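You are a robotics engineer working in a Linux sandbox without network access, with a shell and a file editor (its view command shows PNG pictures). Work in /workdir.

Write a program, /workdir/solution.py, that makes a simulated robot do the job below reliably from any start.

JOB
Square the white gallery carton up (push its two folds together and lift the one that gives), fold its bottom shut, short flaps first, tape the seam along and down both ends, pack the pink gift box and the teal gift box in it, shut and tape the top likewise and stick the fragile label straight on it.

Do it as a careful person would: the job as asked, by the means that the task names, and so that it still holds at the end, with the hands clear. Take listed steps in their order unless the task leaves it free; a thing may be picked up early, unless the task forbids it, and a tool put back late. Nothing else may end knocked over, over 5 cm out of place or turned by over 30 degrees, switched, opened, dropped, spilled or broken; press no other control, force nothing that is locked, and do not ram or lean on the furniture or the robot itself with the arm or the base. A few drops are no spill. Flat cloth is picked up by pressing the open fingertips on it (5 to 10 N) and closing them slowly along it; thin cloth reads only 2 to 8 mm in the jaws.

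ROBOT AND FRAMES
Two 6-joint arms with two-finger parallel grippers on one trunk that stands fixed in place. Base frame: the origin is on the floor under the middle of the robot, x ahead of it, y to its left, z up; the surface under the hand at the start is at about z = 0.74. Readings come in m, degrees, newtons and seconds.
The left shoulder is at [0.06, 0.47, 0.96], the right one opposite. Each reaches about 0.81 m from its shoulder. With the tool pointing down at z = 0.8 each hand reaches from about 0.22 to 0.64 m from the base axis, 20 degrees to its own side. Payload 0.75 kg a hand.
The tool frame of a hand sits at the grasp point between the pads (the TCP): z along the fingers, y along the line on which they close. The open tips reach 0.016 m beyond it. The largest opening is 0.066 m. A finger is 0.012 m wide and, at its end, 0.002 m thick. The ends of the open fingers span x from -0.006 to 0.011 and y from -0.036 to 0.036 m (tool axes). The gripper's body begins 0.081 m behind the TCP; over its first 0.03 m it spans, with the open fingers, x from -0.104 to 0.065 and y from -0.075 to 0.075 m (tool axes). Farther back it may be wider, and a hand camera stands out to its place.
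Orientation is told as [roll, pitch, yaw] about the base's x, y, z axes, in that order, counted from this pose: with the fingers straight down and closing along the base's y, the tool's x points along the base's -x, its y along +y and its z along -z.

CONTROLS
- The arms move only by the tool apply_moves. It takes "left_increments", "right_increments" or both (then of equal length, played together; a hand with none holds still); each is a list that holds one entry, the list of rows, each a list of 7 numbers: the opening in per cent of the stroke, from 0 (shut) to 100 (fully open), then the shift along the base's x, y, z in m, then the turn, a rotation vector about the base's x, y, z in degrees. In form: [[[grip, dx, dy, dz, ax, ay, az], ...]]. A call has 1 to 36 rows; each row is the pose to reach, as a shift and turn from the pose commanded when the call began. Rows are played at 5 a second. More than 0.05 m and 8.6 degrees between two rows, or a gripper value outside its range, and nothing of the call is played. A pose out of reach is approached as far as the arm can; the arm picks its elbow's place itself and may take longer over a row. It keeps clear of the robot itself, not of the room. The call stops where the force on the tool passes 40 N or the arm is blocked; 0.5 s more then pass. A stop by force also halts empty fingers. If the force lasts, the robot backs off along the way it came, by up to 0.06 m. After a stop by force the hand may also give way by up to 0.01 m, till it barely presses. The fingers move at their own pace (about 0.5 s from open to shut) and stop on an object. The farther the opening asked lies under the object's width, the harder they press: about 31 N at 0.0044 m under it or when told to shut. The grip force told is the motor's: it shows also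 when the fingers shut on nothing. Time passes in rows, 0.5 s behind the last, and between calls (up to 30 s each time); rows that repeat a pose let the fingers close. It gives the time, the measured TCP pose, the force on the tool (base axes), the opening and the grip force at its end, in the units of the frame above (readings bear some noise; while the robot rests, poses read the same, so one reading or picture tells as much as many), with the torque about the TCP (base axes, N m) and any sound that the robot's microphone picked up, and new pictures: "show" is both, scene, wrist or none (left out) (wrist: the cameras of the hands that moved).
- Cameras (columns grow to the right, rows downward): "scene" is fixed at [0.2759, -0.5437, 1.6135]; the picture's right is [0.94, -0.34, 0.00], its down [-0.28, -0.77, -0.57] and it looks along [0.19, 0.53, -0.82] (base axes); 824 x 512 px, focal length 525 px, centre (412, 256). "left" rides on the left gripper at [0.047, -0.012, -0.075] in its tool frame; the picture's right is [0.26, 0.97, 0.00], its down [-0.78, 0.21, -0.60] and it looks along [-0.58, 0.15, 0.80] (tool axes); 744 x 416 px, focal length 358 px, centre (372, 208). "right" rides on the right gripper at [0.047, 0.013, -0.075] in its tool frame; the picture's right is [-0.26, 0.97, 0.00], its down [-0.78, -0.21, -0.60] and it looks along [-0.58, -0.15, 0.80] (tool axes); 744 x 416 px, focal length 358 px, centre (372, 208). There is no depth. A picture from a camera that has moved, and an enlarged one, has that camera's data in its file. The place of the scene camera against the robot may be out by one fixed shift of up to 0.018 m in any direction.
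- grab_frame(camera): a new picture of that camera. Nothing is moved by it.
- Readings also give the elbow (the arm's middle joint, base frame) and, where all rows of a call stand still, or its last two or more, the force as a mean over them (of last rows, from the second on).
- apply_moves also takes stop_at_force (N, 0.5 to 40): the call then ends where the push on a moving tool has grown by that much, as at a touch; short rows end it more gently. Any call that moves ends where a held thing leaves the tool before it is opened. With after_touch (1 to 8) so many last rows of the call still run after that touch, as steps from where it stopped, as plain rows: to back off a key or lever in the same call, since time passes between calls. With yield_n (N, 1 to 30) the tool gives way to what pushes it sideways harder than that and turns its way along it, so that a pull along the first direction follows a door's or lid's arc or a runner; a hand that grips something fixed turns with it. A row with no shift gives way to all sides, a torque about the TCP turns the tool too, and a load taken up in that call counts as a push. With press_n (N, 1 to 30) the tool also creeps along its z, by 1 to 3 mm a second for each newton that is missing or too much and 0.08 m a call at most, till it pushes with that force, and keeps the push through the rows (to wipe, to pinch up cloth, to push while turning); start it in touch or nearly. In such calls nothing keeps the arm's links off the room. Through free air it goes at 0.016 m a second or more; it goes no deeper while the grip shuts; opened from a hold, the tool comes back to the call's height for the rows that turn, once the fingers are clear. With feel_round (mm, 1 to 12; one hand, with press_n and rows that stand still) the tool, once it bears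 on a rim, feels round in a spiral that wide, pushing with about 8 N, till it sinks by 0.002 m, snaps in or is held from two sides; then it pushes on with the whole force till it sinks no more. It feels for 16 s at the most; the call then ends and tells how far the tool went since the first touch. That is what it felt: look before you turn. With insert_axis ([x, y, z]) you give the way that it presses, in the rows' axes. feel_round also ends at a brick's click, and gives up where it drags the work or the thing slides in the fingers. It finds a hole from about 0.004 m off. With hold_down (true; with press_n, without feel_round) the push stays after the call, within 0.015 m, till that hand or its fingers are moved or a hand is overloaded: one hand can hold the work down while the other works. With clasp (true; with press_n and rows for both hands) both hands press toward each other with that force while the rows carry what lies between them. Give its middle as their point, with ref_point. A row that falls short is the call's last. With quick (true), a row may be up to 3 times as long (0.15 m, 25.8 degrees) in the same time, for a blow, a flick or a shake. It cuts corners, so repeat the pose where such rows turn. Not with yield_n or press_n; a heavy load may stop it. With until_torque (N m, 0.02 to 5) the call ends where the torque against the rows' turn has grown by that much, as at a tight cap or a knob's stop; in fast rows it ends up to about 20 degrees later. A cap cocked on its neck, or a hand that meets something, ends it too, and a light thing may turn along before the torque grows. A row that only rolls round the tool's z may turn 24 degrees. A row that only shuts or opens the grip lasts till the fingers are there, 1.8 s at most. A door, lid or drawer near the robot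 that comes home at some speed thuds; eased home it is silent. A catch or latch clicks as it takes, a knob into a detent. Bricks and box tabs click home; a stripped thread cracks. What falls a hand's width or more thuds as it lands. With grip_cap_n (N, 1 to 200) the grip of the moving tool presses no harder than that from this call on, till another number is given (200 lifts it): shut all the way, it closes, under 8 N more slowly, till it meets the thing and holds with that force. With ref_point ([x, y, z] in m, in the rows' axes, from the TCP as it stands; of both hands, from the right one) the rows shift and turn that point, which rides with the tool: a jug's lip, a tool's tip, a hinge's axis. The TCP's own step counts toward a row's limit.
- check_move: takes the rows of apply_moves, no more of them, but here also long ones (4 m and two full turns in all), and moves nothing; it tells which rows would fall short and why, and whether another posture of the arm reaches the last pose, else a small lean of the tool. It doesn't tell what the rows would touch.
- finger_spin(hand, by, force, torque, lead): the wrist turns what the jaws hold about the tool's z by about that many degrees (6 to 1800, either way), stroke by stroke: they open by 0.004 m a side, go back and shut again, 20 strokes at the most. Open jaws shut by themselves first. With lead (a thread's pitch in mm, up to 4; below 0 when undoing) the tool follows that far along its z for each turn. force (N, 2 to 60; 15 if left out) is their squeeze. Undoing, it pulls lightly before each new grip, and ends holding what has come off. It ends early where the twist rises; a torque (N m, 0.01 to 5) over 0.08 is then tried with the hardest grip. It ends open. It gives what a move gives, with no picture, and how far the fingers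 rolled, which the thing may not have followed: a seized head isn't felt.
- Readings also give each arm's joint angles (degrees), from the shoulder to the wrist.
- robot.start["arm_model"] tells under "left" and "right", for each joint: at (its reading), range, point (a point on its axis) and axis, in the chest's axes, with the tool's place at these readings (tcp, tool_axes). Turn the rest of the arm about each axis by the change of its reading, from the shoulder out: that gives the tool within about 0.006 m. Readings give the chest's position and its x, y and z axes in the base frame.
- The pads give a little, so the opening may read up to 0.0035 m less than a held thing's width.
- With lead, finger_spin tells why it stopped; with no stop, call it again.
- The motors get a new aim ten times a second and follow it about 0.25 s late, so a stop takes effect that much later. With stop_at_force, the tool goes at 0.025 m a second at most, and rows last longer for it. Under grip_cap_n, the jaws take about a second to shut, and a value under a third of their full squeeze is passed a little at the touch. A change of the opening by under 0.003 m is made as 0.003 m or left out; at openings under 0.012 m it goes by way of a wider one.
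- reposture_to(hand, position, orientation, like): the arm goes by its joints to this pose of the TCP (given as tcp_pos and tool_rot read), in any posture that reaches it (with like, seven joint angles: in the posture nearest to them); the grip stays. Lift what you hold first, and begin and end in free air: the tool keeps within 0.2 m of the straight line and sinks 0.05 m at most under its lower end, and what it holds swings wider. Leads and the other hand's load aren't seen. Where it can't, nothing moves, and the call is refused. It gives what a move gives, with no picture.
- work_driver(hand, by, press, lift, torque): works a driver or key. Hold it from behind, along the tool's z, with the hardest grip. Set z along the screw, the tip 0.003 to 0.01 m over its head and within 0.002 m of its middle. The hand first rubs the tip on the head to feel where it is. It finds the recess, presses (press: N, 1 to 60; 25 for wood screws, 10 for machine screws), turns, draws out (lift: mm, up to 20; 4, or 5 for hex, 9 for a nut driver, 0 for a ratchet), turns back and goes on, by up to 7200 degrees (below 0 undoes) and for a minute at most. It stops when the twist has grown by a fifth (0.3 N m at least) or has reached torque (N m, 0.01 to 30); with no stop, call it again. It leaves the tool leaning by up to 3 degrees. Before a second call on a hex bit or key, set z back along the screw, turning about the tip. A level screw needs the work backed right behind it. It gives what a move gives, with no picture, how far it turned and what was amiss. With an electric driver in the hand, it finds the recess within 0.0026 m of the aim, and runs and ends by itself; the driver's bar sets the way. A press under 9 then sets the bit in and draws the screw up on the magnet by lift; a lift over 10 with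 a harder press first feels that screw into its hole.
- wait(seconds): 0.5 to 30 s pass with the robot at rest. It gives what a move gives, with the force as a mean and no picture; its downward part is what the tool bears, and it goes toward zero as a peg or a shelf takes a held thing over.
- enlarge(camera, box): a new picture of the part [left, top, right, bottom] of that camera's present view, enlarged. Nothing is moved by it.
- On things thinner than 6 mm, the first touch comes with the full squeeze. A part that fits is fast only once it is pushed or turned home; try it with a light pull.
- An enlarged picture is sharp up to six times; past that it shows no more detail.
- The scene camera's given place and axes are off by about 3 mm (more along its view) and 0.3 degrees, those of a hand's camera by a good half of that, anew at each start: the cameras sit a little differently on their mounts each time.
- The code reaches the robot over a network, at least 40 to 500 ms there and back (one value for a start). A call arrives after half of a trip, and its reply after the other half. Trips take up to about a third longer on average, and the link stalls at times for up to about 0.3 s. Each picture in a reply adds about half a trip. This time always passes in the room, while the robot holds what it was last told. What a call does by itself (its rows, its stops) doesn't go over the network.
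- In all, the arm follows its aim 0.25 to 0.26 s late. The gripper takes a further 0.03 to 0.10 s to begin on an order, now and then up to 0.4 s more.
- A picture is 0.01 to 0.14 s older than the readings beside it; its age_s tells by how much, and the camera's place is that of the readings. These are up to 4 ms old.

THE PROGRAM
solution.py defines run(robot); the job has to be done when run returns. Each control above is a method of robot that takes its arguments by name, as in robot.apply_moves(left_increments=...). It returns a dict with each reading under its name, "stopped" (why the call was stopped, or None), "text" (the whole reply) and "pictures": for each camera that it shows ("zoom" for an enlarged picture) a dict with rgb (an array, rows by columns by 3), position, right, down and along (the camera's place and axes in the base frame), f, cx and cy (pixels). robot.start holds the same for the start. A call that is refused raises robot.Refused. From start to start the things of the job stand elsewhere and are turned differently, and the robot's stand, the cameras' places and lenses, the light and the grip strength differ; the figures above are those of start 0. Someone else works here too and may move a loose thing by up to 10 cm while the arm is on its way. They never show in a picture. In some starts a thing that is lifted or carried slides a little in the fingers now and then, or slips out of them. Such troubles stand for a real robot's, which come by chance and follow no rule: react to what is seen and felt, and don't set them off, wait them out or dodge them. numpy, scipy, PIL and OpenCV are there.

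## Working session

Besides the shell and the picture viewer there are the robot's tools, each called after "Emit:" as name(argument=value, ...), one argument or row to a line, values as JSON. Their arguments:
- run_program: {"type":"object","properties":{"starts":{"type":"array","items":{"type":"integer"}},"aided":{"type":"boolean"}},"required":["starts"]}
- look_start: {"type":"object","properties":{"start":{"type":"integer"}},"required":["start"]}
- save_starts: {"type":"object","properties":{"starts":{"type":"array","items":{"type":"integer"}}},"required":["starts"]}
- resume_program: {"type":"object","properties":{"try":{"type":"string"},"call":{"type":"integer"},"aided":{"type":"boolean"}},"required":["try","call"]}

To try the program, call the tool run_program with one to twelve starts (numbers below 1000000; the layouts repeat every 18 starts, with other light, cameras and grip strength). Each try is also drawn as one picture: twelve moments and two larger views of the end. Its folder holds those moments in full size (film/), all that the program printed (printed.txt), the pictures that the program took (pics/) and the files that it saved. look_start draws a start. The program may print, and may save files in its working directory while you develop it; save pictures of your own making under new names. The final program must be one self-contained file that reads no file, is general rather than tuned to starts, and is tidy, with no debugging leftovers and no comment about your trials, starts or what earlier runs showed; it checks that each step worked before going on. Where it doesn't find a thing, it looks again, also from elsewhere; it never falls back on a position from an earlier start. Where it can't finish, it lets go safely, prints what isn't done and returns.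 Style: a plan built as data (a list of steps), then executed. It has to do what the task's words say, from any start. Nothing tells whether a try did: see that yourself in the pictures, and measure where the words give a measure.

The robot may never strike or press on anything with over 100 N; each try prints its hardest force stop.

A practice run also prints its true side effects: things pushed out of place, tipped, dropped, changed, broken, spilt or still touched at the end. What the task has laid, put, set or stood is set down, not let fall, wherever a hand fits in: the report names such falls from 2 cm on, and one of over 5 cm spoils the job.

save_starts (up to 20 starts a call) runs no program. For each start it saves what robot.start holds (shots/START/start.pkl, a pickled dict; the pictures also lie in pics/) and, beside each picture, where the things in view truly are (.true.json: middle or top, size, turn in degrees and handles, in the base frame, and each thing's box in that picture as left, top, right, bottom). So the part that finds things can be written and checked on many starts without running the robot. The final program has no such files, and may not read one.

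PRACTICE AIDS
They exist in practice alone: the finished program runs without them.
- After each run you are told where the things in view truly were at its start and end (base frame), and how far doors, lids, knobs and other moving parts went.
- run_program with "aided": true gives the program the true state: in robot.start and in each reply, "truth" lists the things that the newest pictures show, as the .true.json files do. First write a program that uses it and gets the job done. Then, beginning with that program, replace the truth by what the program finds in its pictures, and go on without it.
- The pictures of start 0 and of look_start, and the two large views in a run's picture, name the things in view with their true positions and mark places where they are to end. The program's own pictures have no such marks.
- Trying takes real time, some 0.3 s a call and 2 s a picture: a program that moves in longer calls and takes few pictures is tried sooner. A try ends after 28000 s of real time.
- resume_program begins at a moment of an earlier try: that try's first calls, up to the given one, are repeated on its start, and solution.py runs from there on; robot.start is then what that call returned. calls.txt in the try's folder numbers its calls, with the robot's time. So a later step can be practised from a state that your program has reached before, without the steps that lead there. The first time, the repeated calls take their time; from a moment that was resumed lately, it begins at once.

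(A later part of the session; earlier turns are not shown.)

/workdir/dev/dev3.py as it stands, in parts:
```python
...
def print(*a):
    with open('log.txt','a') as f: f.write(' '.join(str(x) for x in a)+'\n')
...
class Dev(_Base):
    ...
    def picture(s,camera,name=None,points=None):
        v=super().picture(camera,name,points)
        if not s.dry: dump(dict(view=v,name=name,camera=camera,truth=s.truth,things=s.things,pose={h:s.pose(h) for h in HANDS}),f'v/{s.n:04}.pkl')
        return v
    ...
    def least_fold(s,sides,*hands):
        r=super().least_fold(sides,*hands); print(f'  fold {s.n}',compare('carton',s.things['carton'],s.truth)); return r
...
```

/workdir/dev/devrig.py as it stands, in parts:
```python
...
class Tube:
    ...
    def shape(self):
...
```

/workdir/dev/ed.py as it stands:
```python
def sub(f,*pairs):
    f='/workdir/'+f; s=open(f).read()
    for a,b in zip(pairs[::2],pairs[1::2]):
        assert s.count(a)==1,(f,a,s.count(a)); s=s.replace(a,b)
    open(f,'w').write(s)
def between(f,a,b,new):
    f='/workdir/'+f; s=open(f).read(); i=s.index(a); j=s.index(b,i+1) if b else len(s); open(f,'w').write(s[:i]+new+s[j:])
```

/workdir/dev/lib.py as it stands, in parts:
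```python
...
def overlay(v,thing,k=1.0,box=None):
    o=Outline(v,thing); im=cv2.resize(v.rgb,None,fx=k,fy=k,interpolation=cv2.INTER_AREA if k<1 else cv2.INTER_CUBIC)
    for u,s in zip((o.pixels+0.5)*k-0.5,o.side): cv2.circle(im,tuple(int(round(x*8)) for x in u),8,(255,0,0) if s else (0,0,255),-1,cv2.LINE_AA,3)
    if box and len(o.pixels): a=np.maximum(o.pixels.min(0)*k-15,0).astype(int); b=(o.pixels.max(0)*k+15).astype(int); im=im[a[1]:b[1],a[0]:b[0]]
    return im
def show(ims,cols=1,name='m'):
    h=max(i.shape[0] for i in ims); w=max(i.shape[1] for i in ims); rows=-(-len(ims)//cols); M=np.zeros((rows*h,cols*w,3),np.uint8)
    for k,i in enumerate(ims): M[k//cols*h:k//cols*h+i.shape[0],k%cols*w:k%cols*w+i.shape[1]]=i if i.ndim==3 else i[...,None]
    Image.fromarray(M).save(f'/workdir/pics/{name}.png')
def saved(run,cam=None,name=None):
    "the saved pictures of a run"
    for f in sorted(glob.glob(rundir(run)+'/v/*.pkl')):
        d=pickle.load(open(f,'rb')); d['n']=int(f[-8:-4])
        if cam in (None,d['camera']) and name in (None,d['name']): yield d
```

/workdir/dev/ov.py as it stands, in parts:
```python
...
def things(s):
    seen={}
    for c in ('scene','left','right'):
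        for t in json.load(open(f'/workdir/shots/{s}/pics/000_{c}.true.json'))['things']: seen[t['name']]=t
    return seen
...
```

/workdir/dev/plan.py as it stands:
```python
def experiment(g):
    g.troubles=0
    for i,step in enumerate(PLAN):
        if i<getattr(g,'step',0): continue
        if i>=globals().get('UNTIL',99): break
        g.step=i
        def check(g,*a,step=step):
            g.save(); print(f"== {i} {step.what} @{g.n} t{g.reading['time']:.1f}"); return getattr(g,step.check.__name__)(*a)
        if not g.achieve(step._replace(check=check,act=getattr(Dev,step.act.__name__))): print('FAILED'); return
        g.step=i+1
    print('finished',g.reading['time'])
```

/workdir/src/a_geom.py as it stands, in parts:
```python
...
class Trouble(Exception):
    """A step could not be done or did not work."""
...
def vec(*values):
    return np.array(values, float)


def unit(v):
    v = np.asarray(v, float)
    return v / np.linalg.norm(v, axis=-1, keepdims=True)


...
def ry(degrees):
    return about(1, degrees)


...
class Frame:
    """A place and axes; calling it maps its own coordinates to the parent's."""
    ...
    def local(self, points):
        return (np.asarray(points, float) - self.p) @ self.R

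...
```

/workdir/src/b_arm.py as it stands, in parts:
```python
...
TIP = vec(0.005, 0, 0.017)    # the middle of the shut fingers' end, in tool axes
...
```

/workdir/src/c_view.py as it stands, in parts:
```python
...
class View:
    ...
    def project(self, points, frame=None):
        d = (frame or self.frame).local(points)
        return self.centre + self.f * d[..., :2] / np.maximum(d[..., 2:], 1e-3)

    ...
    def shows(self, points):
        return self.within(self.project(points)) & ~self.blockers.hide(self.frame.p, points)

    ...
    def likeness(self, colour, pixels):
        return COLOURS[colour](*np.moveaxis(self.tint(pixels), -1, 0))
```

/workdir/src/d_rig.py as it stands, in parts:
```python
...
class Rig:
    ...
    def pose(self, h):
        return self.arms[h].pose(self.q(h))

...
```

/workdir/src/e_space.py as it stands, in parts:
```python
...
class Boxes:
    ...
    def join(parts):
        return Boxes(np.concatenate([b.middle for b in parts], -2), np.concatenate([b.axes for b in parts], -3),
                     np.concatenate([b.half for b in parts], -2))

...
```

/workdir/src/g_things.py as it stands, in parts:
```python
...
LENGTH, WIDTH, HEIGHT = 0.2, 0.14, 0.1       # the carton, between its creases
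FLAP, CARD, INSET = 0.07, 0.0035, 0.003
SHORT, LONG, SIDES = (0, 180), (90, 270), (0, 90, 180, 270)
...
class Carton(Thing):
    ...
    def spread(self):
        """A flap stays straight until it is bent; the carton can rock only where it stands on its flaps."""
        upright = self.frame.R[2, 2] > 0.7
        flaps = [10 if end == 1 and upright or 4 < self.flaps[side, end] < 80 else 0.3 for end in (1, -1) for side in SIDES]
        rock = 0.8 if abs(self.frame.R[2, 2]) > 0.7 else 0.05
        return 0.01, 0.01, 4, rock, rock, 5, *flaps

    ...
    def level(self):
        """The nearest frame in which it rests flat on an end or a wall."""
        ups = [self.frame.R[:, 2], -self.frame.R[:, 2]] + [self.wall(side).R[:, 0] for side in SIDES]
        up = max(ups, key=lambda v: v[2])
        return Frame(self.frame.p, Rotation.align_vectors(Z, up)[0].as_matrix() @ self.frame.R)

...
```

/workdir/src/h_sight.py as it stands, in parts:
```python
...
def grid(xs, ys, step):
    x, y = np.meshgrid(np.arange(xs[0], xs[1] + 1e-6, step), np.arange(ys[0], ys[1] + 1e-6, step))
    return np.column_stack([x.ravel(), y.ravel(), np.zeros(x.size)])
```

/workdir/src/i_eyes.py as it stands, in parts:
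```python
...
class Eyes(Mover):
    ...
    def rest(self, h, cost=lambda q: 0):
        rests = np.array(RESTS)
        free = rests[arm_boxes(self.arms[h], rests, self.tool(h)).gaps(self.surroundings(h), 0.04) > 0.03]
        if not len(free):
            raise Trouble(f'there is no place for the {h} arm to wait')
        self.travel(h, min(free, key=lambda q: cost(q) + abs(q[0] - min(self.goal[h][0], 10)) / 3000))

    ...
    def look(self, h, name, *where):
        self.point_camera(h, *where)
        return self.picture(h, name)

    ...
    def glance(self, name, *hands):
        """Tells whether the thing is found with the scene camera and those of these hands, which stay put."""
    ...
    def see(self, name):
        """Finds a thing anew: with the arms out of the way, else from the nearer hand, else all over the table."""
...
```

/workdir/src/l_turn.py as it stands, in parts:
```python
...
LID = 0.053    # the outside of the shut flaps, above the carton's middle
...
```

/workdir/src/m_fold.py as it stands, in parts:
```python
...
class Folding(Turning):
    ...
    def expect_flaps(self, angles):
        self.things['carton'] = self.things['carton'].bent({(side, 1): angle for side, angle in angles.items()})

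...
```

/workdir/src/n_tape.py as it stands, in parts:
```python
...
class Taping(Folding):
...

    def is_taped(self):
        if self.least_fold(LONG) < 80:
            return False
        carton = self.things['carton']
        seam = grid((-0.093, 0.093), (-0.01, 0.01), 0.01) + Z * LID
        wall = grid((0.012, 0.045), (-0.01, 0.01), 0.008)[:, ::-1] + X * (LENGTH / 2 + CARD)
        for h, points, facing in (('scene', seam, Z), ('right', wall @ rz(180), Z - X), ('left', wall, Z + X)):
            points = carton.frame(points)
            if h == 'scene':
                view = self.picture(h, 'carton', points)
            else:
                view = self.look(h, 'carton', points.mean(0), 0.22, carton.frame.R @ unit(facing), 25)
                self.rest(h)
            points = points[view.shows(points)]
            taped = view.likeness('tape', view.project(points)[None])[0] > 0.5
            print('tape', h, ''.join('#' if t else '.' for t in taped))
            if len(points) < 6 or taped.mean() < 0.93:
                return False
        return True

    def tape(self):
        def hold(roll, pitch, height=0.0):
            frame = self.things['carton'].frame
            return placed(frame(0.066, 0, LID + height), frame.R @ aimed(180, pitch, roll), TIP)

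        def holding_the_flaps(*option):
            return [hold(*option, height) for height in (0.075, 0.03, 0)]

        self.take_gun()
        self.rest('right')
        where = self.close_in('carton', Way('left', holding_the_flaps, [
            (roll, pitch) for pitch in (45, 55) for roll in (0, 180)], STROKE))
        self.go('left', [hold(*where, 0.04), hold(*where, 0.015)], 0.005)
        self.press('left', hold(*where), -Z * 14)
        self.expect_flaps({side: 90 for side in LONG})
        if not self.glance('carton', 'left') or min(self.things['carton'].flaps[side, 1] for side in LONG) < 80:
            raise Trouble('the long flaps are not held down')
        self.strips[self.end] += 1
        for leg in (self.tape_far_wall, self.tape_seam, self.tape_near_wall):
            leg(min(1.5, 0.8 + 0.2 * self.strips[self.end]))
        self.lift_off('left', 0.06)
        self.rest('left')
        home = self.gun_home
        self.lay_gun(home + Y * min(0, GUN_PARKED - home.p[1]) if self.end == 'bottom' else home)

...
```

```bash
cd /workdir; dev/log - 300 150 | grep -v -E "TEXT|^ [0-9]+  carton" | head -60; cat > /tmp/a.py <<'E'
exec(open('/workdir/dev/lib.py').read())
ims=[]
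for d in saved('096',None,'carton'):
    if d['n']>290: print(d['n'],d['camera']); ims.append(cv2.resize(d['view'].rgb,(550,342),interpolation=cv2.INTER_AREA))
show(ims[:9],3)
E
python3 /tmp/a.py
```

```text
#### 096_start6
resumed (np.float64(0.0006), -95, '/workdir/runs/095_start6/st/194.pkl')
== 6 tape the bottom @194 t460.1
  see 195 carton 1v b0.98 s0.08 T[ 422 -148  861] psi133 up1.00 sk-2 [92,46,94,46] [0,2,0,-1] | d[0 0 1] r[0 0 0] sk0 [9,6,-1,0] [0,0,1,2]
  fold 195 T[ 422 -148  861] psi133 up1.00 sk-2 [92,46,94,46] [0,2,0,-1] | d[0 0 0] r[0 0 0] sk0 [7,6,-3,0] [0,0,1,2]
   196 r taking_the_gun [7, 19]
  see 197 gun 1v b0.78 s0.14 T[ 503 -453  769] yaw10.0 tilt0 d[1 0 0] dyaw-0.1
   208 l holding_the_flaps [0, 45]
  see 210 carton 2v b0.96 s0.06 T[ 422 -148  861] psi133 up1.00 sk-2 [92,46,94,46] [0,2,0,-1] | d[0 0 0] r[0 0 0] sk1 [8,1,1,1] [0,1,1,2]
  see 216 carton 2v b0.95 s0.07 T[ 423 -147  861] psi133 up1.00 sk-2 [92,90,94,90] [0,1,0,0] | d[0 0 0] r[0 0 0] sk0 [6,-2,0,1] [0,1,1,1]
   217 r starting_the_strip [-55]
  gun 219 [-50 -17  -9] [1.1 2.  0.8] [-4  1  1]
  gun 239 [-51 -18  -8] [0.3 2.  0.7] [-1  1 -3]
   257 l waiting [0.04, 0.03]
== near wall @267 t583.1
  gun 273 [-52 -17  -5] [-0.3  2.6  1.1] [ 1 -1 -3]
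   295 r laying_the_gun [0, 44]
== 6 tape the bottom @299 t651.2
  see 300 carton 1v b0.95 s0.09 T[ 424 -147  861] psi134 up1.00 sk-2 [94,90,98,91] [0,0,0,0] | d[0 0 0] r[ 0  0 -1] sk1 [4,-5,-1,6] [0,1,1,1]
  fold 300 T[ 424 -147  861] psi134 up1.00 sk-2 [94,90,98,91] [0,0,0,0] | d[1 0 1] r[ 0  0 -1] sk1 [2,-72,-4,-26] [0,1,1,1]
   301 r taking_the_gun [0, 44]
  see 302 gun 1v b1.00 s0.17 T[ 516 -552  769] yaw11.0 tilt0 d[2 0 0] dyaw-0.2
   303 r taking_the_gun [0, 44]
  see 304 gun 1v b0.98 s0.13 T[ 516 -552  769] yaw11.0 tilt0 d[2 0 0] dyaw0.0
   317 l holding_the_flaps [0, 45]
  see 319 carton 2v b0.75 s0.07 T[ 424 -147  861] psi134 up1.00 sk-2 [94,90,98,91] [0,0,0,0] | d[0 0 0] r[0 0 0] sk1 [-1,-72,-9,-26] [0,1,1,1]
  see 325 carton 2v b0.93 s0.08 T[ 424 -147  861] psi133 up1.00 sk-2 [94,90,98,91] [0,1,0,0] | d[0 0 0] r[0 0 0] sk1 [-2,-2,-7,1] [0,1,1,1]
   326 r starting_the_strip [-55]
  gun 328 [-41 -17  -3] [ 1.2 -2.1  0.5] [-4  2  0]
  gun 348 [-42 -17  -2] [ 0.  -2.2  0.8] [-1  0 -4]
   366 l waiting [0.04, 0.03]
== near wall @376 t777.1
  gun 382 [-43 -17   1] [-0.4 -1.2  1. ] [ 2 -1 -4]
   404 r laying_the_gun [0, 44]
== 6 tape the bottom @408 t845.8
  see 409 carton 1v b0.93 s0.09 T[ 424 -148  861] psi134 up1.00 sk-2 [94,90,98,91] [0,1,0,0] | d[0 0 0] r[0 0 0] sk1 [0,-5,-5,2] [0,1,1,1]
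  fold 409 T[ 424 -148  861] psi134 up1.00 sk-2 [94,90,98,91] [0,1,0,0] | d[1 0 1] r[0 0 0] sk1 [-2,-71,-7,-26] [0,1,0,1]
   410 r taking_the_gun [0, 44]
  see 411 gun 1v b0.98 s0.16 T[ 517 -553  769] yaw12.0 tilt0 d[2 1 0] dyaw-0.2
   412 r taking_the_gun [0, 44]
  see 413 gun 1v b0.98 s0.13 T[ 517 -553  769] yaw12.0 tilt0 d[2 1 0] dyaw-0.0
   426 l holding_the_flaps [0, 45]
  see 428 carton 2v b0.76 s0.07 T[ 424 -148  861] psi134 up1.00 sk-2 [94,90,98,91] [0,1,0,0] | d[0 0 0] r[0 0 0] sk0 [-3,-71,-15,-26] [0,1,1,1]
  see 436 carton 2v b0.93 s0.08 T[ 424 -149  861] psi134 up1.00 sk-2 [94,90,98,91] [0,2,0,-1] | d[0 0 0] r[0 0 0] sk1 [1,-4,-21,3] [0,0,1,2]
   437 r starting_the_strip [-52]
  gun 439 [-41 -16  -2] [ 1.3 -2.9  0.5] [-3  1  0]
  gun 459 [-43 -18  -1] [ 0.2 -3.1  1.1] [-2  0 -3]
   477 l waiting [0.04, 0.03]
== near wall @487 t975.7
  gun 493 [-44 -17   3] [-0.3 -1.9  1.3] [ 1 -1 -4]
   515 r laying_the_gun [0, 44]
== 6 tape the bottom @519 t1043.6
  see 520 carton 1v b0.96 s0.09 T[ 427 -153  861] psi135 up1.00 sk-2 [94,90,98,91] [0,1,0,0] | d[0 0 0] r[ 0  0 -1] sk1 [2,-5,-18,2] [0,1,1,1]
  fold 520 T[ 427 -153  861] psi135 up1.00 sk-2 [94,90,98,91] [0,1,0,0] | d[0 0 0] r[0 0 0] sk0 [-1,-72,-18,-26] [0,1,1,1]
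   521 r taking_the_gun [0, 44]
  see 522 gun 1v b0.98 s0.17 T[ 517 -552  769] yaw12.0 tilt0 d[2 0 0] dyaw-0.5
   523 r taking_the_gun [0, 44]
  see 524 gun 1v b0.98 s0.12 T[ 517 -552  769] yaw12.0 tilt0 d[2 0 0] dyaw-0.2
   537 l holding_the_flaps [0, 45]
  see 539 carton 2v b0.75 s0.07 T[ 427 -153  861] psi135 up1.00 sk-2 [94,90,98,91] [0,1,0,0] | d[0 0 0] r[0 0 0] sk0 [0,-72,-35,-26] [0,1,1,1]
300 scene
318 scene
319 left
324 scene
325 left
409 scene
427 scene
428 left
435 scene
436 left
520 scene
538 scene
539 left
545 scene
546 left
```

View /workdir/pics/m.png

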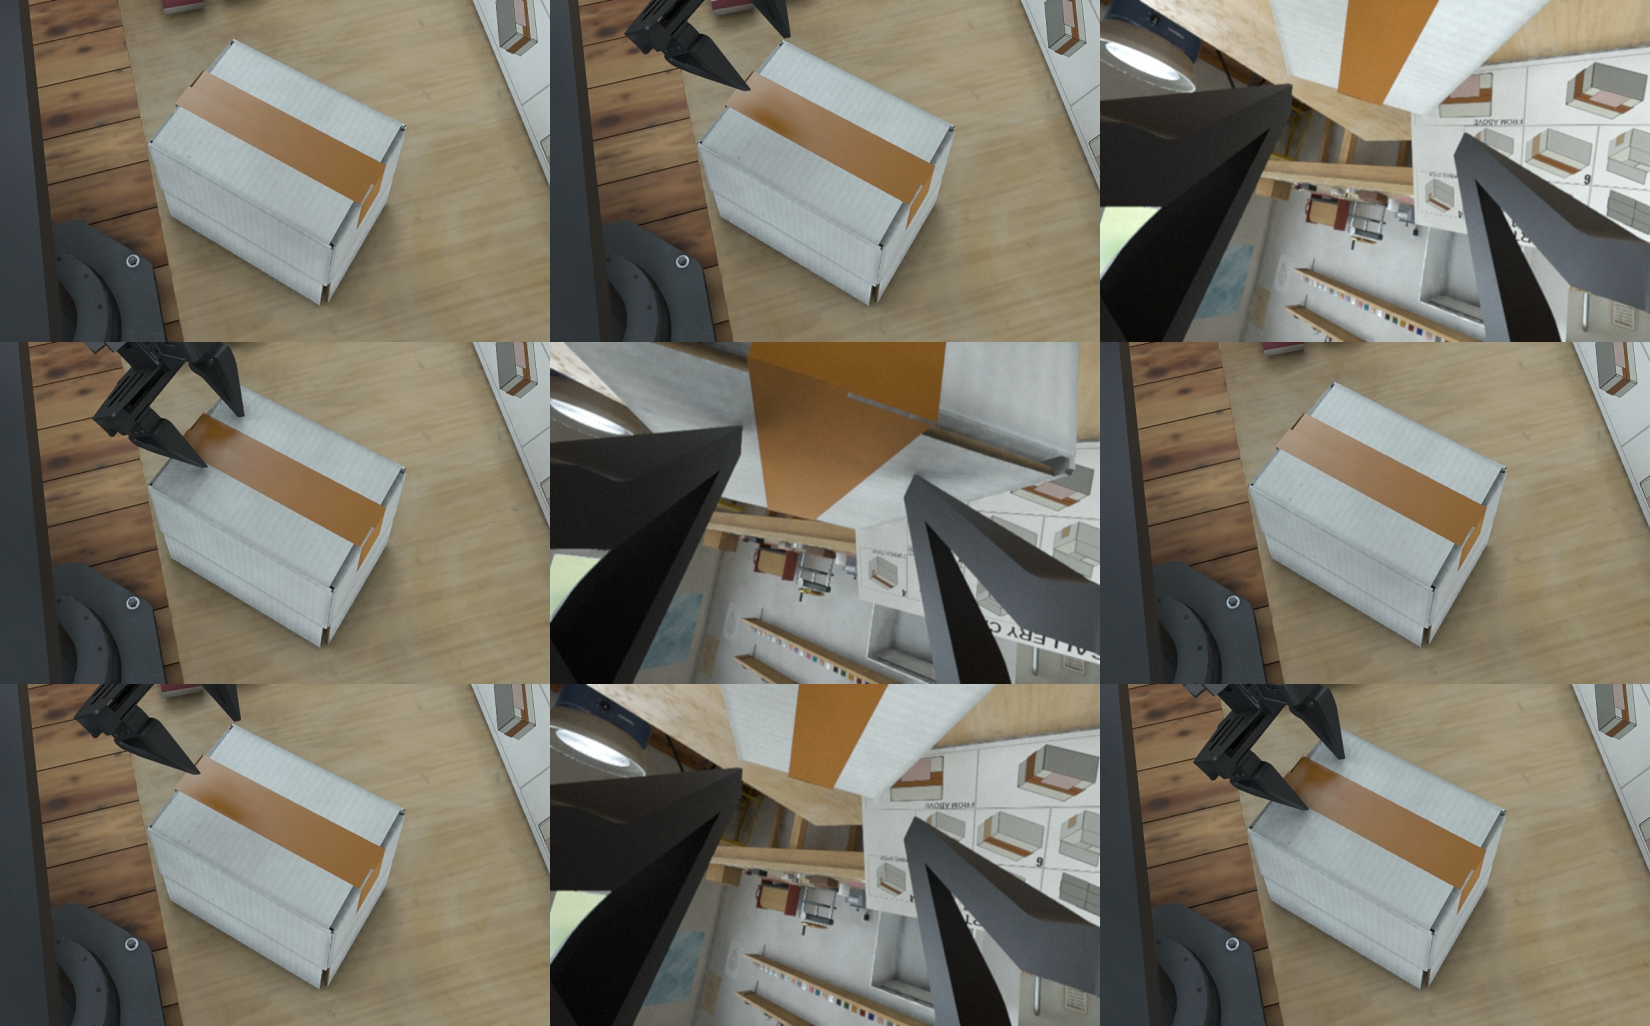

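```bash
cd /workdir; cat > /tmp/e.py <<'E'
exec(open('dev/ed.py').read())
between('src/n_tape.py','    def is_taped(self):','    def tape(self):','''    def is_taped(self):
        """Each short piece of the strip has to show in some view; the tape's gloss can hide it from one."""
        if not self.strips[self.end]:
            return False
        frame = self.see('carton').level()
        pieces = ([frame @ Frame(vec(x, 0, LID)) for x in np.linspace(-0.094, 0.094, 12)]
                  + [frame @ Frame(vec(way * (LENGTH / 2 + CARD), 0, z), ry(90 * way))
                     for way in (-1, 1) for z in (0.008, 0.025, 0.041)])
        points = np.array([piece(grid((-0.003, 0.003), (-0.015, 0.015), 0.006)) for piece in pieces])
        taped = np.zeros(len(pieces), bool)
        for camera, way in (('scene', 0), ('right', -1), ('left', 1)):
            if camera == 'scene':
                view = self.picture(camera, 'carton', points.reshape(-1, 3))
            else:
                view = self.look(camera, 'carton', frame(0.08 * way, 0, 0.04), 0.24, frame.R @ unit(Z + X * way), 20)
                self.rest(camera)
            facing = np.array([unit(view.frame.p - piece.p) @ piece.R[:, 2] > 0.35 for piece in pieces])
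            shown = view.shows(points.reshape(-1, 3)).reshape(points.shape[:2])
            taped |= facing & ((shown * view.likeness('tape', view.project(points))).mean(1) > 0.7)
            print('tape', camera, ''.join('#' if t else '.' for t in taped))
            if taped[:12].sum() < 4:
                self.least_fold(LONG)
                break
        return taped.all()

''')
sub('src/n_tape.py','''        self.expect_flaps({side: 90 for side in LONG})
        if not self.glance('carton', 'left') or min(self.things['carton'].flaps[side, 1] for side in LONG) < 80:
            raise Trouble('the long flaps are not held down')
''','''        if abs(self.things['carton'].frame.local(self.pose('left')(TIP))[2] - LID) > 0.008:
            raise Trouble('the long flaps are not held down')
        self.expect_flaps({side: 90 for side in LONG})
        self.glance('carton', 'left')
''')
sub('src/g_things.py','''        upright = self.frame.R[2, 2] > 0.7
        flaps = [10 if end == 1 and upright or''','''        in_work = self.frame.R[2, 2] > 0.7 and min(self.flaps[side, 1] for side in LONG) < 85
        flaps = [10 if end == 1 and in_work or''')
E
python3 /tmp/e.py; dev/mk dev/plan.py UNTIL=10
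```

```text
built
```

Emit:
resume_program(
  try="096_start6",
  call=299,
  aided=true,
)

```text
start 6: the program ran to its end; ended at 942 s after 144 calls; force stops 0; side effects: none; picture: runs/097_start6/film.png
truly, at the start (base frame, m): white gallery carton middle [0.47, -0.02, 0.742], turned -90.0 degrees; pink gift box middle [0.379, 0.22, 0.757], turned -93.0 degrees; white gallery carton inside top [0.425, -0.02, 0.813], turned -90.0 degrees; teal gift box middle [0.473, 0.229, 0.757], turned -105.0 degrees; fragile label middle [0.585, 0.26, 0.815], turned -93.0 degrees; white gallery carton front bottom flap middle [0.384, -0.02, 0.742], turned to 0.0 degrees (shut 90.0, open 0.0); white gallery carton left bottom flap middle [0.388, 0.01, 0.748], turned to 0.0 degrees (shut 90.0, open 0.0); white gallery carton back bottom flap middle [0.384, -0.16, 0.751], turned to 0.0 degrees (shut 90.0, open 0.0); label feeder middle [0.611, 0.259, 0.777], turned -93.0 degrees; white gallery carton right bottom flap middle [0.388, -0.19, 0.744], turned to -0.0 degrees (shut 90.0, open 0.0); white gallery carton left wall middle [0.47, 0.01, 0.748], turned to 2.0 degrees (shut 90.0, open 0.0); white gallery carton back wall middle [0.47, -0.16, 0.751], turned to 178.0 degrees (shut 90.0, open 0.0); white gallery carton right wall middle [0.47, -0.19, 0.744], turned to 2.0 degrees (shut 90.0, open 0.0); white gallery carton left top flap middle [0.552, 0.01, 0.748], turned to 0.0 degrees (shut 90.0, open 0.0); white gallery carton front top flap middle [0.556, -0.02, 0.742], turned to 0.0 degrees (shut 90.0, open 0.0); white gallery carton back top flap middle [0.556, -0.16, 0.751], turned to 0.0 degrees (shut 90.0, open 0.0)
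truly, at the end (base frame, m): white gallery carton middle [0.504, -0.242, 0.792], turned -64.0 degrees; pink gift box middle [0.462, -0.314, 0.765], turned -156.0 degrees; white gallery carton inside top [0.44, -0.273, 0.748], turned -64.0 degrees; teal gift box middle [0.435, -0.254, 0.764], turned 26.0 degrees; fragile label middle [0.585, 0.26, 0.815], turned -93.0 degrees; white gallery carton back top flap middle [0.377, -0.307, 0.879], turned to 1.2 degrees (shut 90.0, open 0.0); white gallery carton right top flap middle [0.485, -0.366, 0.875], turned to -0.0 degrees (shut 90.0, open 0.0); white gallery carton back wall middle [0.376, -0.307, 0.792], turned to 91.6 degrees (shut 90.0, open 0.0); white gallery carton right wall middle [0.484, -0.367, 0.792], turned to 88.4 degrees (shut 90.0, open 0.0); white gallery carton left top flap middle [0.4, -0.19, 0.874], turned to 13.4 degrees (shut 90.0, open 0.0); white gallery carton front top flap middle [0.504, -0.242, 0.879], turned to 1.1 degrees (shut 90.0, open 0.0); white gallery carton back bottom flap middle [0.409, -0.292, 0.742], turned to 90.3 degrees (shut 90.0, open 0.0); white gallery carton right bottom flap middle [0.468, -0.335, 0.746], turned to 91.0 degrees (shut 90.0, open 0.0); white gallery carton left wall middle [0.396, -0.183, 0.792], turned to 88.4 degrees (shut 90.0, open 0.0); white gallery carton left bottom flap middle [0.413, -0.215, 0.746], turned to 90.9 degrees (shut 90.0, open 0.0); white gallery carton front bottom flap middle [0.472, -0.257, 0.742], turned to 90.5 degrees (shut 90.0, open 0.0)
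truly, parts that move: white gallery carton front bottom flap turns from 90 (shut) to 0 (open) degrees: 0 at the start, 0 to 90.7 on the way, 90.5 at the end; white gallery carton left bottom flap turns from 90 (shut) to 0 (open) degrees: 0 at the start, 0 to 97.7 on the way, 90.9 at the end; white gallery carton back bottom flap turns from 90 (shut) to 0 (open) degrees: 0 at the start, 0 to 90.5 on the way, 90.3 at the end; white gallery carton right bottom flap turns from 90 (shut) to 0 (open) degrees: -0 at the start, -0 to 93.9 on the way, 91 at the end; white gallery carton left wall turns from 90 (shut) to 0 (open) degrees: 2 at the start, 2 to 88.5 on the way, 88.4 at the end; white gallery carton back wall turns from 90 (shut) to 0 (open) degrees: 178 at the start, 91.5 to 178 on the way, 91.6 at the end; white gallery carton right wall turns from 90 (shut) to 0 (open) degrees: 2 at the start, 2 to 88.5 on the way, 88.4 at the end; white gallery carton left top flap turns from 90 (shut) to 0 (open) degrees: 0 at the start, 0 to 35.6 on the way, 13.4 at the end
```

```bash
cd /workdir; dev/log - 70 170
```

```text
#### 097_start6
resumed (np.float64(0.0005), -96, '/workdir/runs/096_start6/st/299.pkl')
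== 6 tape the bottom @299 t651.2
  see 300 carton 1v b0.95 s0.09 T[ 424 -147  861] psi134 up1.00 sk-2 [94,90,98,91] [0,0,0,0] | d[0 0 0] r[ 0  0 -1] sk1 [4,-2,-3,1] [0,1,1,1]
tape scene ############......
tape right ###############...
tape left ##################
== 7 turn the carton over @309 t672.6
  see 310 carton 1v b0.96 s0.09 T[ 424 -147  861] psi134 up-1.00 sk2 [0,0,0,0] [94,91,98,90] | d[1 1 1] r[-1  0  0] sk-1 [0,1,1,1] [4,1,-3,-2]
   312 r tipping_the_carton [0.46, -0.1]
   314 l steadying_the_carton [180, 45, 180]
  see 317 carton 3v b0.94 s0.06 T[ 424 -147  861] psi134 up-1.00 sk2 [0,0,0,0] [94,91,98,90] | d[0 0 0] r[0 0 0] sk-1 [0,1,1,1] [4,1,-3,-2]
== 7 turn the carton over @336 t735.4
  see 337 carton 1v b0.91 s0.07 T[461 -93 814] psi92 up-0.00 sk2 [0,1,13,1] [93,91,96,90] | d[0 0 0] r[0 0 0] sk-1 [0,0,4,1] [5,1,-2,-2]
   339 r carrying_the_carton [270, 1, 15, 180]
  see 341 carton 2v b0.88 s0.06 T[461 -93 814] psi92 up-0.00 sk2 [0,1,13,1] [93,91,96,90] | d[0 0 0] r[0 0 0] sk-1 [0,0,1,0] [5,1,-2,-2]
== 7 turn the carton over @353 t776.2
  see 355 carton 1v b0.98 s0.09 T[ 440 -275  793] psi-64 up1.00 sk2 [0,1,13,1] [92,91,95,90] | d[1 1 1] r[0 0 0] sk1 [1,0,1,1] [5,1,0,-1]
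== 8 pack the pink gift box @354 t777.7
  see 356 carton 1v b0.98 s0.09 T[ 440 -275  793] psi116 up1.00 sk2 [13,1,0,1] [95,90,92,91] | d[1 1 2] r[0 0 0] sk1 [1,1,1,0] [0,-1,5,1]
  see 357 pink g 1v b1.00 s0.16 T[379 220 757] yaw-93.0 tilt0 d[ 1 -1  0] dyaw-0.1
   358 l relaying_a_box [0, 20, -0.02]
  see 360 pink g 2v b0.99 s0.15 T[379 220 757] yaw-93.0 tilt0 d[ 1 -2  0] dyaw-0.1
== 8 pack the pink gift box @373 t805.3
  see 374 carton 1v b1.00 s0.08 T[ 440 -275  793] psi116 up1.00 sk2 [13,1,0,1] [95,90,92,91] | d[1 1 1] r[0 0 0] sk1 [1,1,1,0] [0,-1,5,1]
  see 375 pink g 1v b1.00 s0.17 T[409 -46 757] yaw-55.0 tilt0 d[1 0 0] dyaw0.3
   376 r packing_a_box [180]
  see 378 pink g 2v b1.00 s0.18 T[409 -46 757] yaw-55.0 tilt0 d[0 0 0] dyaw1.2
== 8 pack the pink gift box @394 t846.0
  see 396 carton 1v b0.98 s0.08 T[ 440 -275  792] psi116 up1.00 sk2 [13,1,0,1] [94,90,91,90] | d[1 1 1] r[0 0 0] sk1 [1,1,1,0] [0,-1,6,1]
share pink gift box 0.31
== 9 pack the teal gift box @400 t859.7
  see 402 carton 1v b0.99 s0.08 T[ 440 -275  792] psi116 up1.00 sk2 [13,1,0,1] [94,90,91,90] | d[1 1 1] r[0 0 0] sk1 [1,1,1,0] [0,-1,6,1]
  see 403 teal g 1v b1.00 s0.14 T[473 229 757] yaw-105.0 tilt0 d[ 1 -1  0] dyaw0.3
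   404 l relaying_a_box [180, 20, -0.02]
  see 406 teal g 2v b1.00 s0.17 T[473 229 757] yaw-105.0 tilt0 d[ 1 -1  0] dyaw-0.3
== 9 pack the teal gift box @415 t887.2
  see 416 carton 1v b0.99 s0.09 T[ 440 -275  792] psi116 up1.00 sk2 [13,1,0,1] [94,90,91,90] | d[1 1 1] r[0 0 0] sk1 [1,1,1,0] [0,-1,6,1]
  see 417 teal g 1v b1.00 s0.17 T[411 -51 757] yaw126.0 tilt0 d[1 1 0] dyaw-0.1
   418 r packing_a_box [0]
  see 420 teal g 2v b1.00 s0.19 T[411 -51 757] yaw126.0 tilt0 d[0 1 0] dyaw0.6
== 9 pack the teal gift box @437 t927.6
  see 439 carton 1v b0.99 s0.09 T[ 440 -275  792] psi116 up1.00 sk2 [13,1,0,1] [91,90,91,90] | d[1 1 1] r[0 0 0] sk1 [1,1,1,0] [3,-1,7,1]
share teal gift box 0.25
finished 941.4
end call 443 real 317 cpu 7
```

```bash
cd /workdir; ls runs/097_start6 runs/097_start6/film; tail -3 runs/097_start6/calls.txt; dev/mk dev/plan.py
```

```text
runs/097_start6:
calls.txt
film
film.png
log.txt
pics
printed.txt
solution.py
st
v

runs/097_start6/film:
00_456s.png
01_483s.png
02_539s.png
03_568s.png
04_599s.png
05_633s.png
06_703s.png
07_742s.png
08_783s.png
09_828s.png
10_920s.png
11_942s.png
441 936.2 s wait
442 936.4 s grab_frame
443 941.4 s apply_moves
built
```

View /workdir/runs/097_start6/film.png

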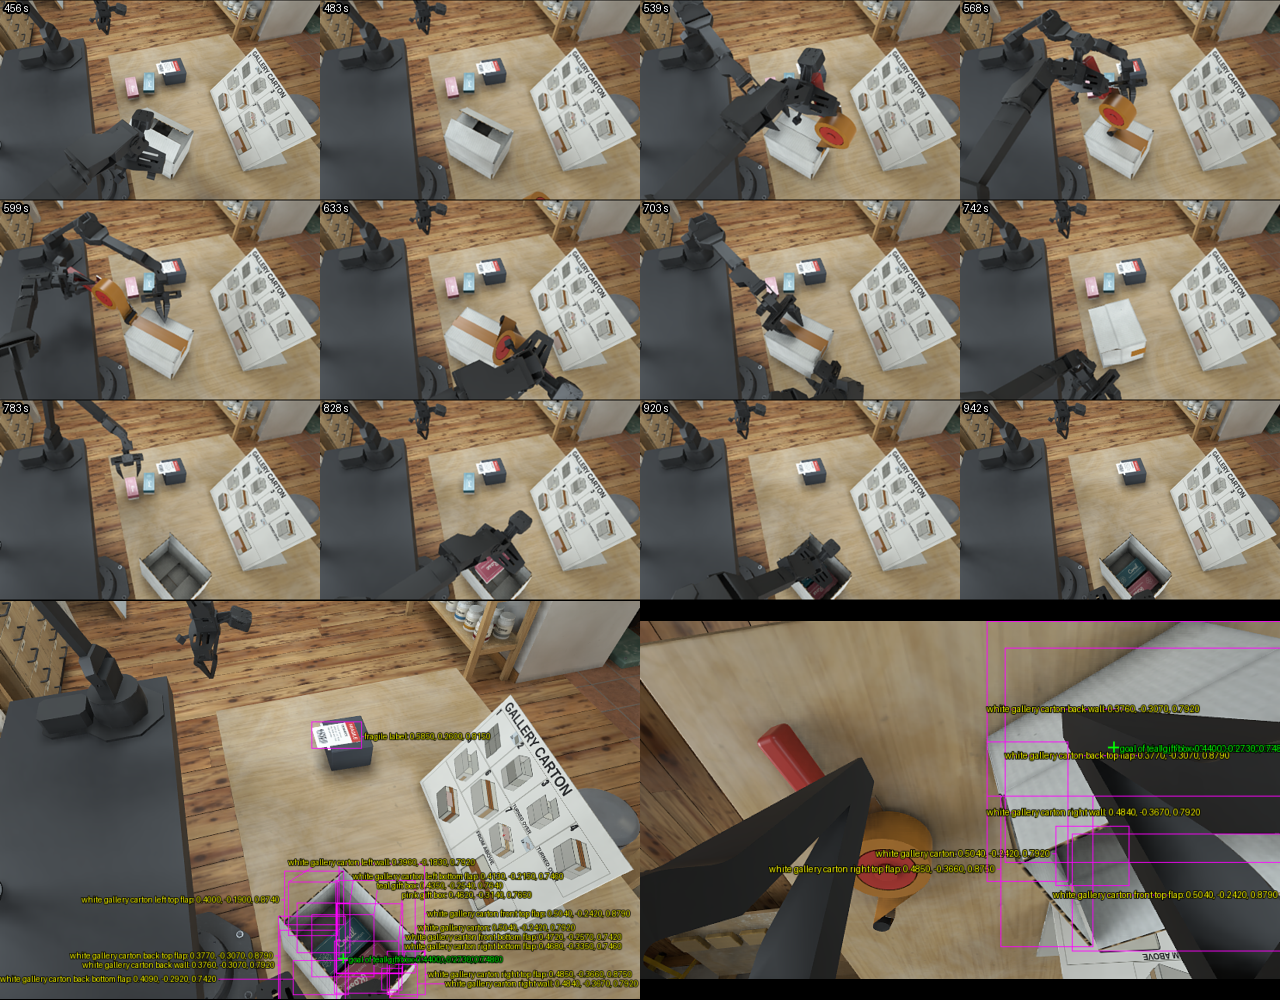

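Emit:
resume_program(
  try="097_start6",
  call=443,
  aided=true,
)

```text
start 6: the program ran to its end; ended at 1394 s after 215 calls; force stops 0; side effects: none; picture: runs/098_start6/film.png
truly, at the start (base frame, m): white gallery carton middle [0.47, -0.02, 0.742], turned -90.0 degrees; pink gift box middle [0.379, 0.22, 0.757], turned -93.0 degrees; white gallery carton inside top [0.425, -0.02, 0.813], turned -90.0 degrees; teal gift box middle [0.473, 0.229, 0.757], turned -105.0 degrees; fragile label middle [0.585, 0.26, 0.815], turned -93.0 degrees; white gallery carton front bottom flap middle [0.384, -0.02, 0.742], turned to 0.0 degrees (shut 90.0, open 0.0); white gallery carton left bottom flap middle [0.388, 0.01, 0.748], turned to 0.0 degrees (shut 90.0, open 0.0); white gallery carton back bottom flap middle [0.384, -0.16, 0.751], turned to 0.0 degrees (shut 90.0, open 0.0); label feeder middle [0.611, 0.259, 0.777], turned -93.0 degrees; white gallery carton right bottom flap middle [0.388, -0.19, 0.744], turned to -0.0 degrees (shut 90.0, open 0.0); white gallery carton left wall middle [0.47, 0.01, 0.748], turned to 2.0 degrees (shut 90.0, open 0.0); white gallery carton back wall middle [0.47, -0.16, 0.751], turned to 178.0 degrees (shut 90.0, open 0.0); white gallery carton right wall middle [0.47, -0.19, 0.744], turned to 2.0 degrees (shut 90.0, open 0.0); white gallery carton left top flap middle [0.552, 0.01, 0.748], turned to 0.0 degrees (shut 90.0, open 0.0); white gallery carton front top flap middle [0.556, -0.02, 0.742], turned to 0.0 degrees (shut 90.0, open 0.0); white gallery carton back top flap middle [0.556, -0.16, 0.751], turned to 0.0 degrees (shut 90.0, open 0.0)
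truly, at the end (base frame, m): white gallery carton middle [0.475, -0.098, 0.792], turned -44.0 degrees; fragile label middle [0.455, -0.129, 0.845], turned -134.0 degrees; red tape gun middle [0.499, -0.459, 0.769], turned 11.0 degrees; white gallery carton back wall middle [0.378, -0.204, 0.792], turned to 91.6 degrees (shut 90.0, open 0.0); white gallery carton back top flap middle [0.403, -0.178, 0.843], turned to 90.2 degrees (shut 90.0, open 0.0); white gallery carton right top flap middle [0.473, -0.198, 0.839], turned to 91.0 degrees (shut 90.0, open 0.0); white gallery carton right wall middle [0.5, -0.222, 0.792], turned to 88.4 degrees (shut 90.0, open 0.0); white gallery carton back bottom flap middle [0.403, -0.178, 0.742], turned to 90.0 degrees (shut 90.0, open 0.0); white gallery carton left top flap middle [0.38, -0.104, 0.838], turned to 92.0 degrees (shut 90.0, open 0.0); white gallery carton front top flap middle [0.45, -0.124, 0.843], turned to 90.4 degrees (shut 90.0, open 0.0); label feeder middle [0.611, 0.259, 0.777], turned -93.0 degrees; white gallery carton left wall middle [0.353, -0.08, 0.792], turned to 88.4 degrees (shut 90.0, open 0.0)
truly, parts that move: white gallery carton front bottom flap turns from 90 (shut) to 0 (open) degrees: 0 at the start, 0 to 90.7 on the way, 90 at the end; white gallery carton left bottom flap turns from 90 (shut) to 0 (open) degrees: 0 at the start, 0 to 97.7 on the way, 89.7 at the end; white gallery carton back bottom flap turns from 90 (shut) to 0 (open) degrees: 0 at the start, 0 to 90.4 on the way, 90 at the end; white gallery carton right bottom flap turns from 90 (shut) to 0 (open) degrees: -0 at the start, -0 to 93.8 on the way, 89.7 at the end; white gallery carton left wall turns from 90 (shut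) to 0 (open) degrees: 2 at the start, 2 to 88.5 on the way, 88.4 at the end; white gallery carton back wall turns from 90 (shut) to 0 (open) degrees: 178 at the start, 91.5 to 178 on the way, 91.6 at the end; white gallery carton right wall turns from 90 (shut) to 0 (open) degrees: 2 at the start, 2 to 88.5 on the way, 88.4 at the end; white gallery carton left top flap turns from 90 (shut) to 0 (open) degrees: 0 at the start, 0 to 154.8 on the way, 92 at the end
```

```bash
cd /workdir; dev/log - 90 170 | grep -v "heard: rip'"
```

```text
#### 098_start6
resumed (np.float64(0.0005), -97, '/workdir/runs/097_start6/st/443.pkl')
== 10 stand the carton with its top up @443 t941.4
  see 445 carton 1v b0.99 s0.08 T[ 440 -275  792] psi116 up1.00 sk2 [13,1,0,1] [91,90,91,90] | d[1 1 1] r[0 0 0] sk1 [1,1,1,0] [3,0,7,1]
   447 r carrying_the_carton [90, 1, 0, 0]
  see 449 carton 2v b1.00 s0.10 T[ 440 -275  792] psi116 up1.00 sk2 [13,1,0,1] [91,90,91,90] | d[0 2 1] r[0 0 0] sk-0 [1,-1,0,0] [3,0,7,1]
== 10 stand the carton with its top up @459 t970.2
  see 460 carton 1v b0.97 s0.08 T[ 421 -153  792] psi132 up1.00 sk2 [13,1,0,1] [90,90,90,90] | d[1 1 1] r[0 0 0] sk0 [1,1,0,0] [4,0,8,1]
== 11 fold the short flaps of the top @459 t970.2
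  see 461 carton 1v b0.97 s0.08 T[ 421 -153  792] psi132 up1.00 sk2 [13,1,0,1] [90,90,90,90] | d[1 1 1] r[0 0 0] sk0 [1,1,1,0] [4,0,8,1]
   462 r folding_a_short_flap ['right', 90]
   464 l folding_a_short_flap ['left', 90]
  see 467 carton 3v b0.95 s0.06 T[ 421 -153  792] psi132 up1.00 sk2 [13,1,0,1] [90,90,90,90] | d[1 1 1] r[0 0 0] sk0 [1,1,1,0] [4,0,8,1]
  STOP 475 stopped in row 32 (left hand): the held thing left the tool; the commanded pose is now the measured one
== 11 fold the short flaps of the top @480 t1017.9
  see 481 carton 1v b0.96 s0.07 T[ 423 -153  792] psi133 up1.00 sk2 [90,1,86,1] [90,90,90,90] | d[1 2 2] r[0 1 0] sk0 [9,-2,-2,1] [4,0,8,2]
  see 485 carton 2v b0.93 s0.05 T[ 423 -153  792] psi133 up1.00 sk2 [90,1,86,1] [90,90,90,90] | d[ 1 -1  1] r[0 0 0] sk0 [2,1,4,0] [4,0,8,2]
  fold 485 T[ 423 -153  792] psi133 up1.00 sk2 [90,1,86,1] [90,90,90,90] | d[ 1 -1  1] r[0 0 0] sk0 [2,1,4,0] [4,0,8,2]
== 12 fold the long flaps of the top @483 t1023.7
  see 486 carton 1v b0.97 s0.07 T[ 423 -153  792] psi133 up1.00 sk2 [90,1,86,1] [90,90,90,90] | d[1 1 1] r[0 0 0] sk0 [10,0,-4,1] [4,0,8,2]
  fold 486 T[ 423 -153  792] psi133 up1.00 sk2 [90,1,86,1] [90,90,90,90] | d[1 2 1] r[0 1 0] sk0 [9,-2,-4,2] [4,0,8,2]
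   488 r folding_a_long_flap ['right', (90, 40)]
   490 l folding_a_long_flap ['left', (90, 55)]
  see 493 carton 3v b0.95 s0.09 T[ 423 -153  792] psi133 up1.00 sk2 [90,1,86,1] [90,90,90,90] | d[1 0 1] r[0 0 0] sk1 [7,1,-9,0] [4,0,8,2]
== 12 fold the long flaps of the top @506 t1075.0
  see 507 carton 1v b0.94 s0.08 T[ 427 -151  792] psi136 up1.00 sk2 [90,44,88,41] [90,90,90,90] | d[0 0 2] r[-1  0  0] sk1 [7,2,-8,1] [4,0,8,2]
  fold 507 T[ 427 -151  792] psi136 up1.00 sk2 [90,44,88,41] [90,90,90,90] | d[0 0 2] r[1 0 0] sk1 [8,5,-1,0] [4,0,8,2]
== 13 tape the top @506 t1075.0
   508 r taking_the_gun [0, 44]
  see 509 gun 1v b0.98 s0.21 T[ 516 -552  769] yaw11.0 tilt0 d[2 0 0] dyaw-0.3
   510 r taking_the_gun [0, 44]
  see 511 gun 1v b1.00 s0.14 T[ 516 -552  769] yaw11.0 tilt0 d[2 0 0] dyaw0.1
   523 l holding_the_flaps [0, 45]
  see 525 carton 2v b0.90 s0.07 T[ 427 -151  792] psi136 up1.00 sk2 [90,44,88,41] [90,90,90,90] | d[ 0 -1  3] r[-1  1  0] sk1 [5,-1,0,2] [4,0,8,2]
  see 531 carton 2v b0.80 s0.07 T[ 427 -151  792] psi136 up1.00 sk2 [90,88,90,90] [90,90,90,90] | d[0 0 1] r[1 0 0] sk1 [5,1,-2,0] [4,0,8,2]
   532 r starting_the_strip [-46]
  gun 534 [-44 -17  -5] [ 1.3 -0.2  0.8] [-4  2  0]
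  gun 547 [-47 -18  -5] [ 0.2 -0.2  0.9] [-2  0 -3]
  TEXT 556 ['heard: rip, rip']
   559 l waiting [0.04, 0.06]
== near wall @565 t1194.6
  gun 569 [-47 -17  -2] [-0.4  0.6  1.6] [ 2  0 -3]
  TEXT 580 ['heard: snap']
   584 r laying_the_gun [7, 19]
== 13 tape the top @588 t1257.2
  see 589 carton 1v b0.81 s0.09 T[ 427 -151  792] psi136 up1.00 sk2 [93,90,92,90] [90,90,90,90] | d[0 0 2] r[1 0 0] sk1 [2,-1,-3,0] [5,0,8,2]
tape scene ############......
tape right ###############...
tape left ##################
== 14 put the gun back @598 t1278.8
  see 601 gun 1v b0.88 s0.09 T[ 499 -459  769] yaw11.0 tilt0 d[1 0 0] dyaw0.3
== 15 stick the label on @600 t1281.2
  see 602 carton 1v b0.81 s0.09 T[ 427 -151  792] psi136 up1.00 sk2 [93,90,92,90] [90,90,90,90] | d[0 0 2] r[1 0 0] sk1 [2,-1,-3,0] [5,0,8,2]
   604 l taking_the_label [90]
  see 606 feeder 2v b0.95 s0.12 T[585 260 815] yaw-93.0 tilt0 d[-3 -2  0] dyaw-0.3
   618 l laying_the_label [np.float64(90.0)]
  see 620 carton 2v b0.74 s0.10 T[ 427 -151  792] psi136 up1.00 sk2 [93,90,92,90] [90,90,90,90] | d[0 0 2] r[1 0 0] sk1 [2,0,-3,0] [5,0,8,2]
   629 l dabbing_the_label [0, 65, 0]
== 15 stick the label on @635 t1363.1
  see 636 carton 1v b0.84 s0.09 T[ 427 -151  792] psi136 up1.00 sk2 [92,90,91,90] [90,90,90,90] | d[0 0 2] r[1 0 0] sk1 [3,0,-3,0] [5,0,8,2]
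   unsure 637 1v b0.67 s0.65
  see 637 label 1v b0.67 s0.65 T[ 455 -129  845] yaw-134.0 tilt0 d[-6  0  2] dyaw-0.3
   unsure 640 1v b0.62 s0.70
  see 640 label 1v b0.62 s0.70 T[ 455 -129  845] yaw-134.0 tilt0 d[-6  0  2] dyaw-0.3
stick the label on: the label was not found
   at 658 ['is_labelled:2137', 'see:1336', 'search:2386', 'search:1355']
halted
end call 658 real 606 cpu 26
```

```bash
cd /workdir
cat > /tmp/a.py <<'E'
exec(open('/workdir/dev/lib.py').read())
ims=[]
for d in saved('098'):
    if d['n'] in (589,606,620,636,637,640): print(d['n'],d['camera'],d['name']); ims.append(cv2.resize(overlay(d['view'],d['things'][d['name']]),(560,348),interpolation=cv2.INTER_AREA))
show(ims,3)
E
python3 /tmp/a.py
```

```text
589 scene carton
606 left feeder
620 left carton
636 scene carton
637 scene label
640 right label
```

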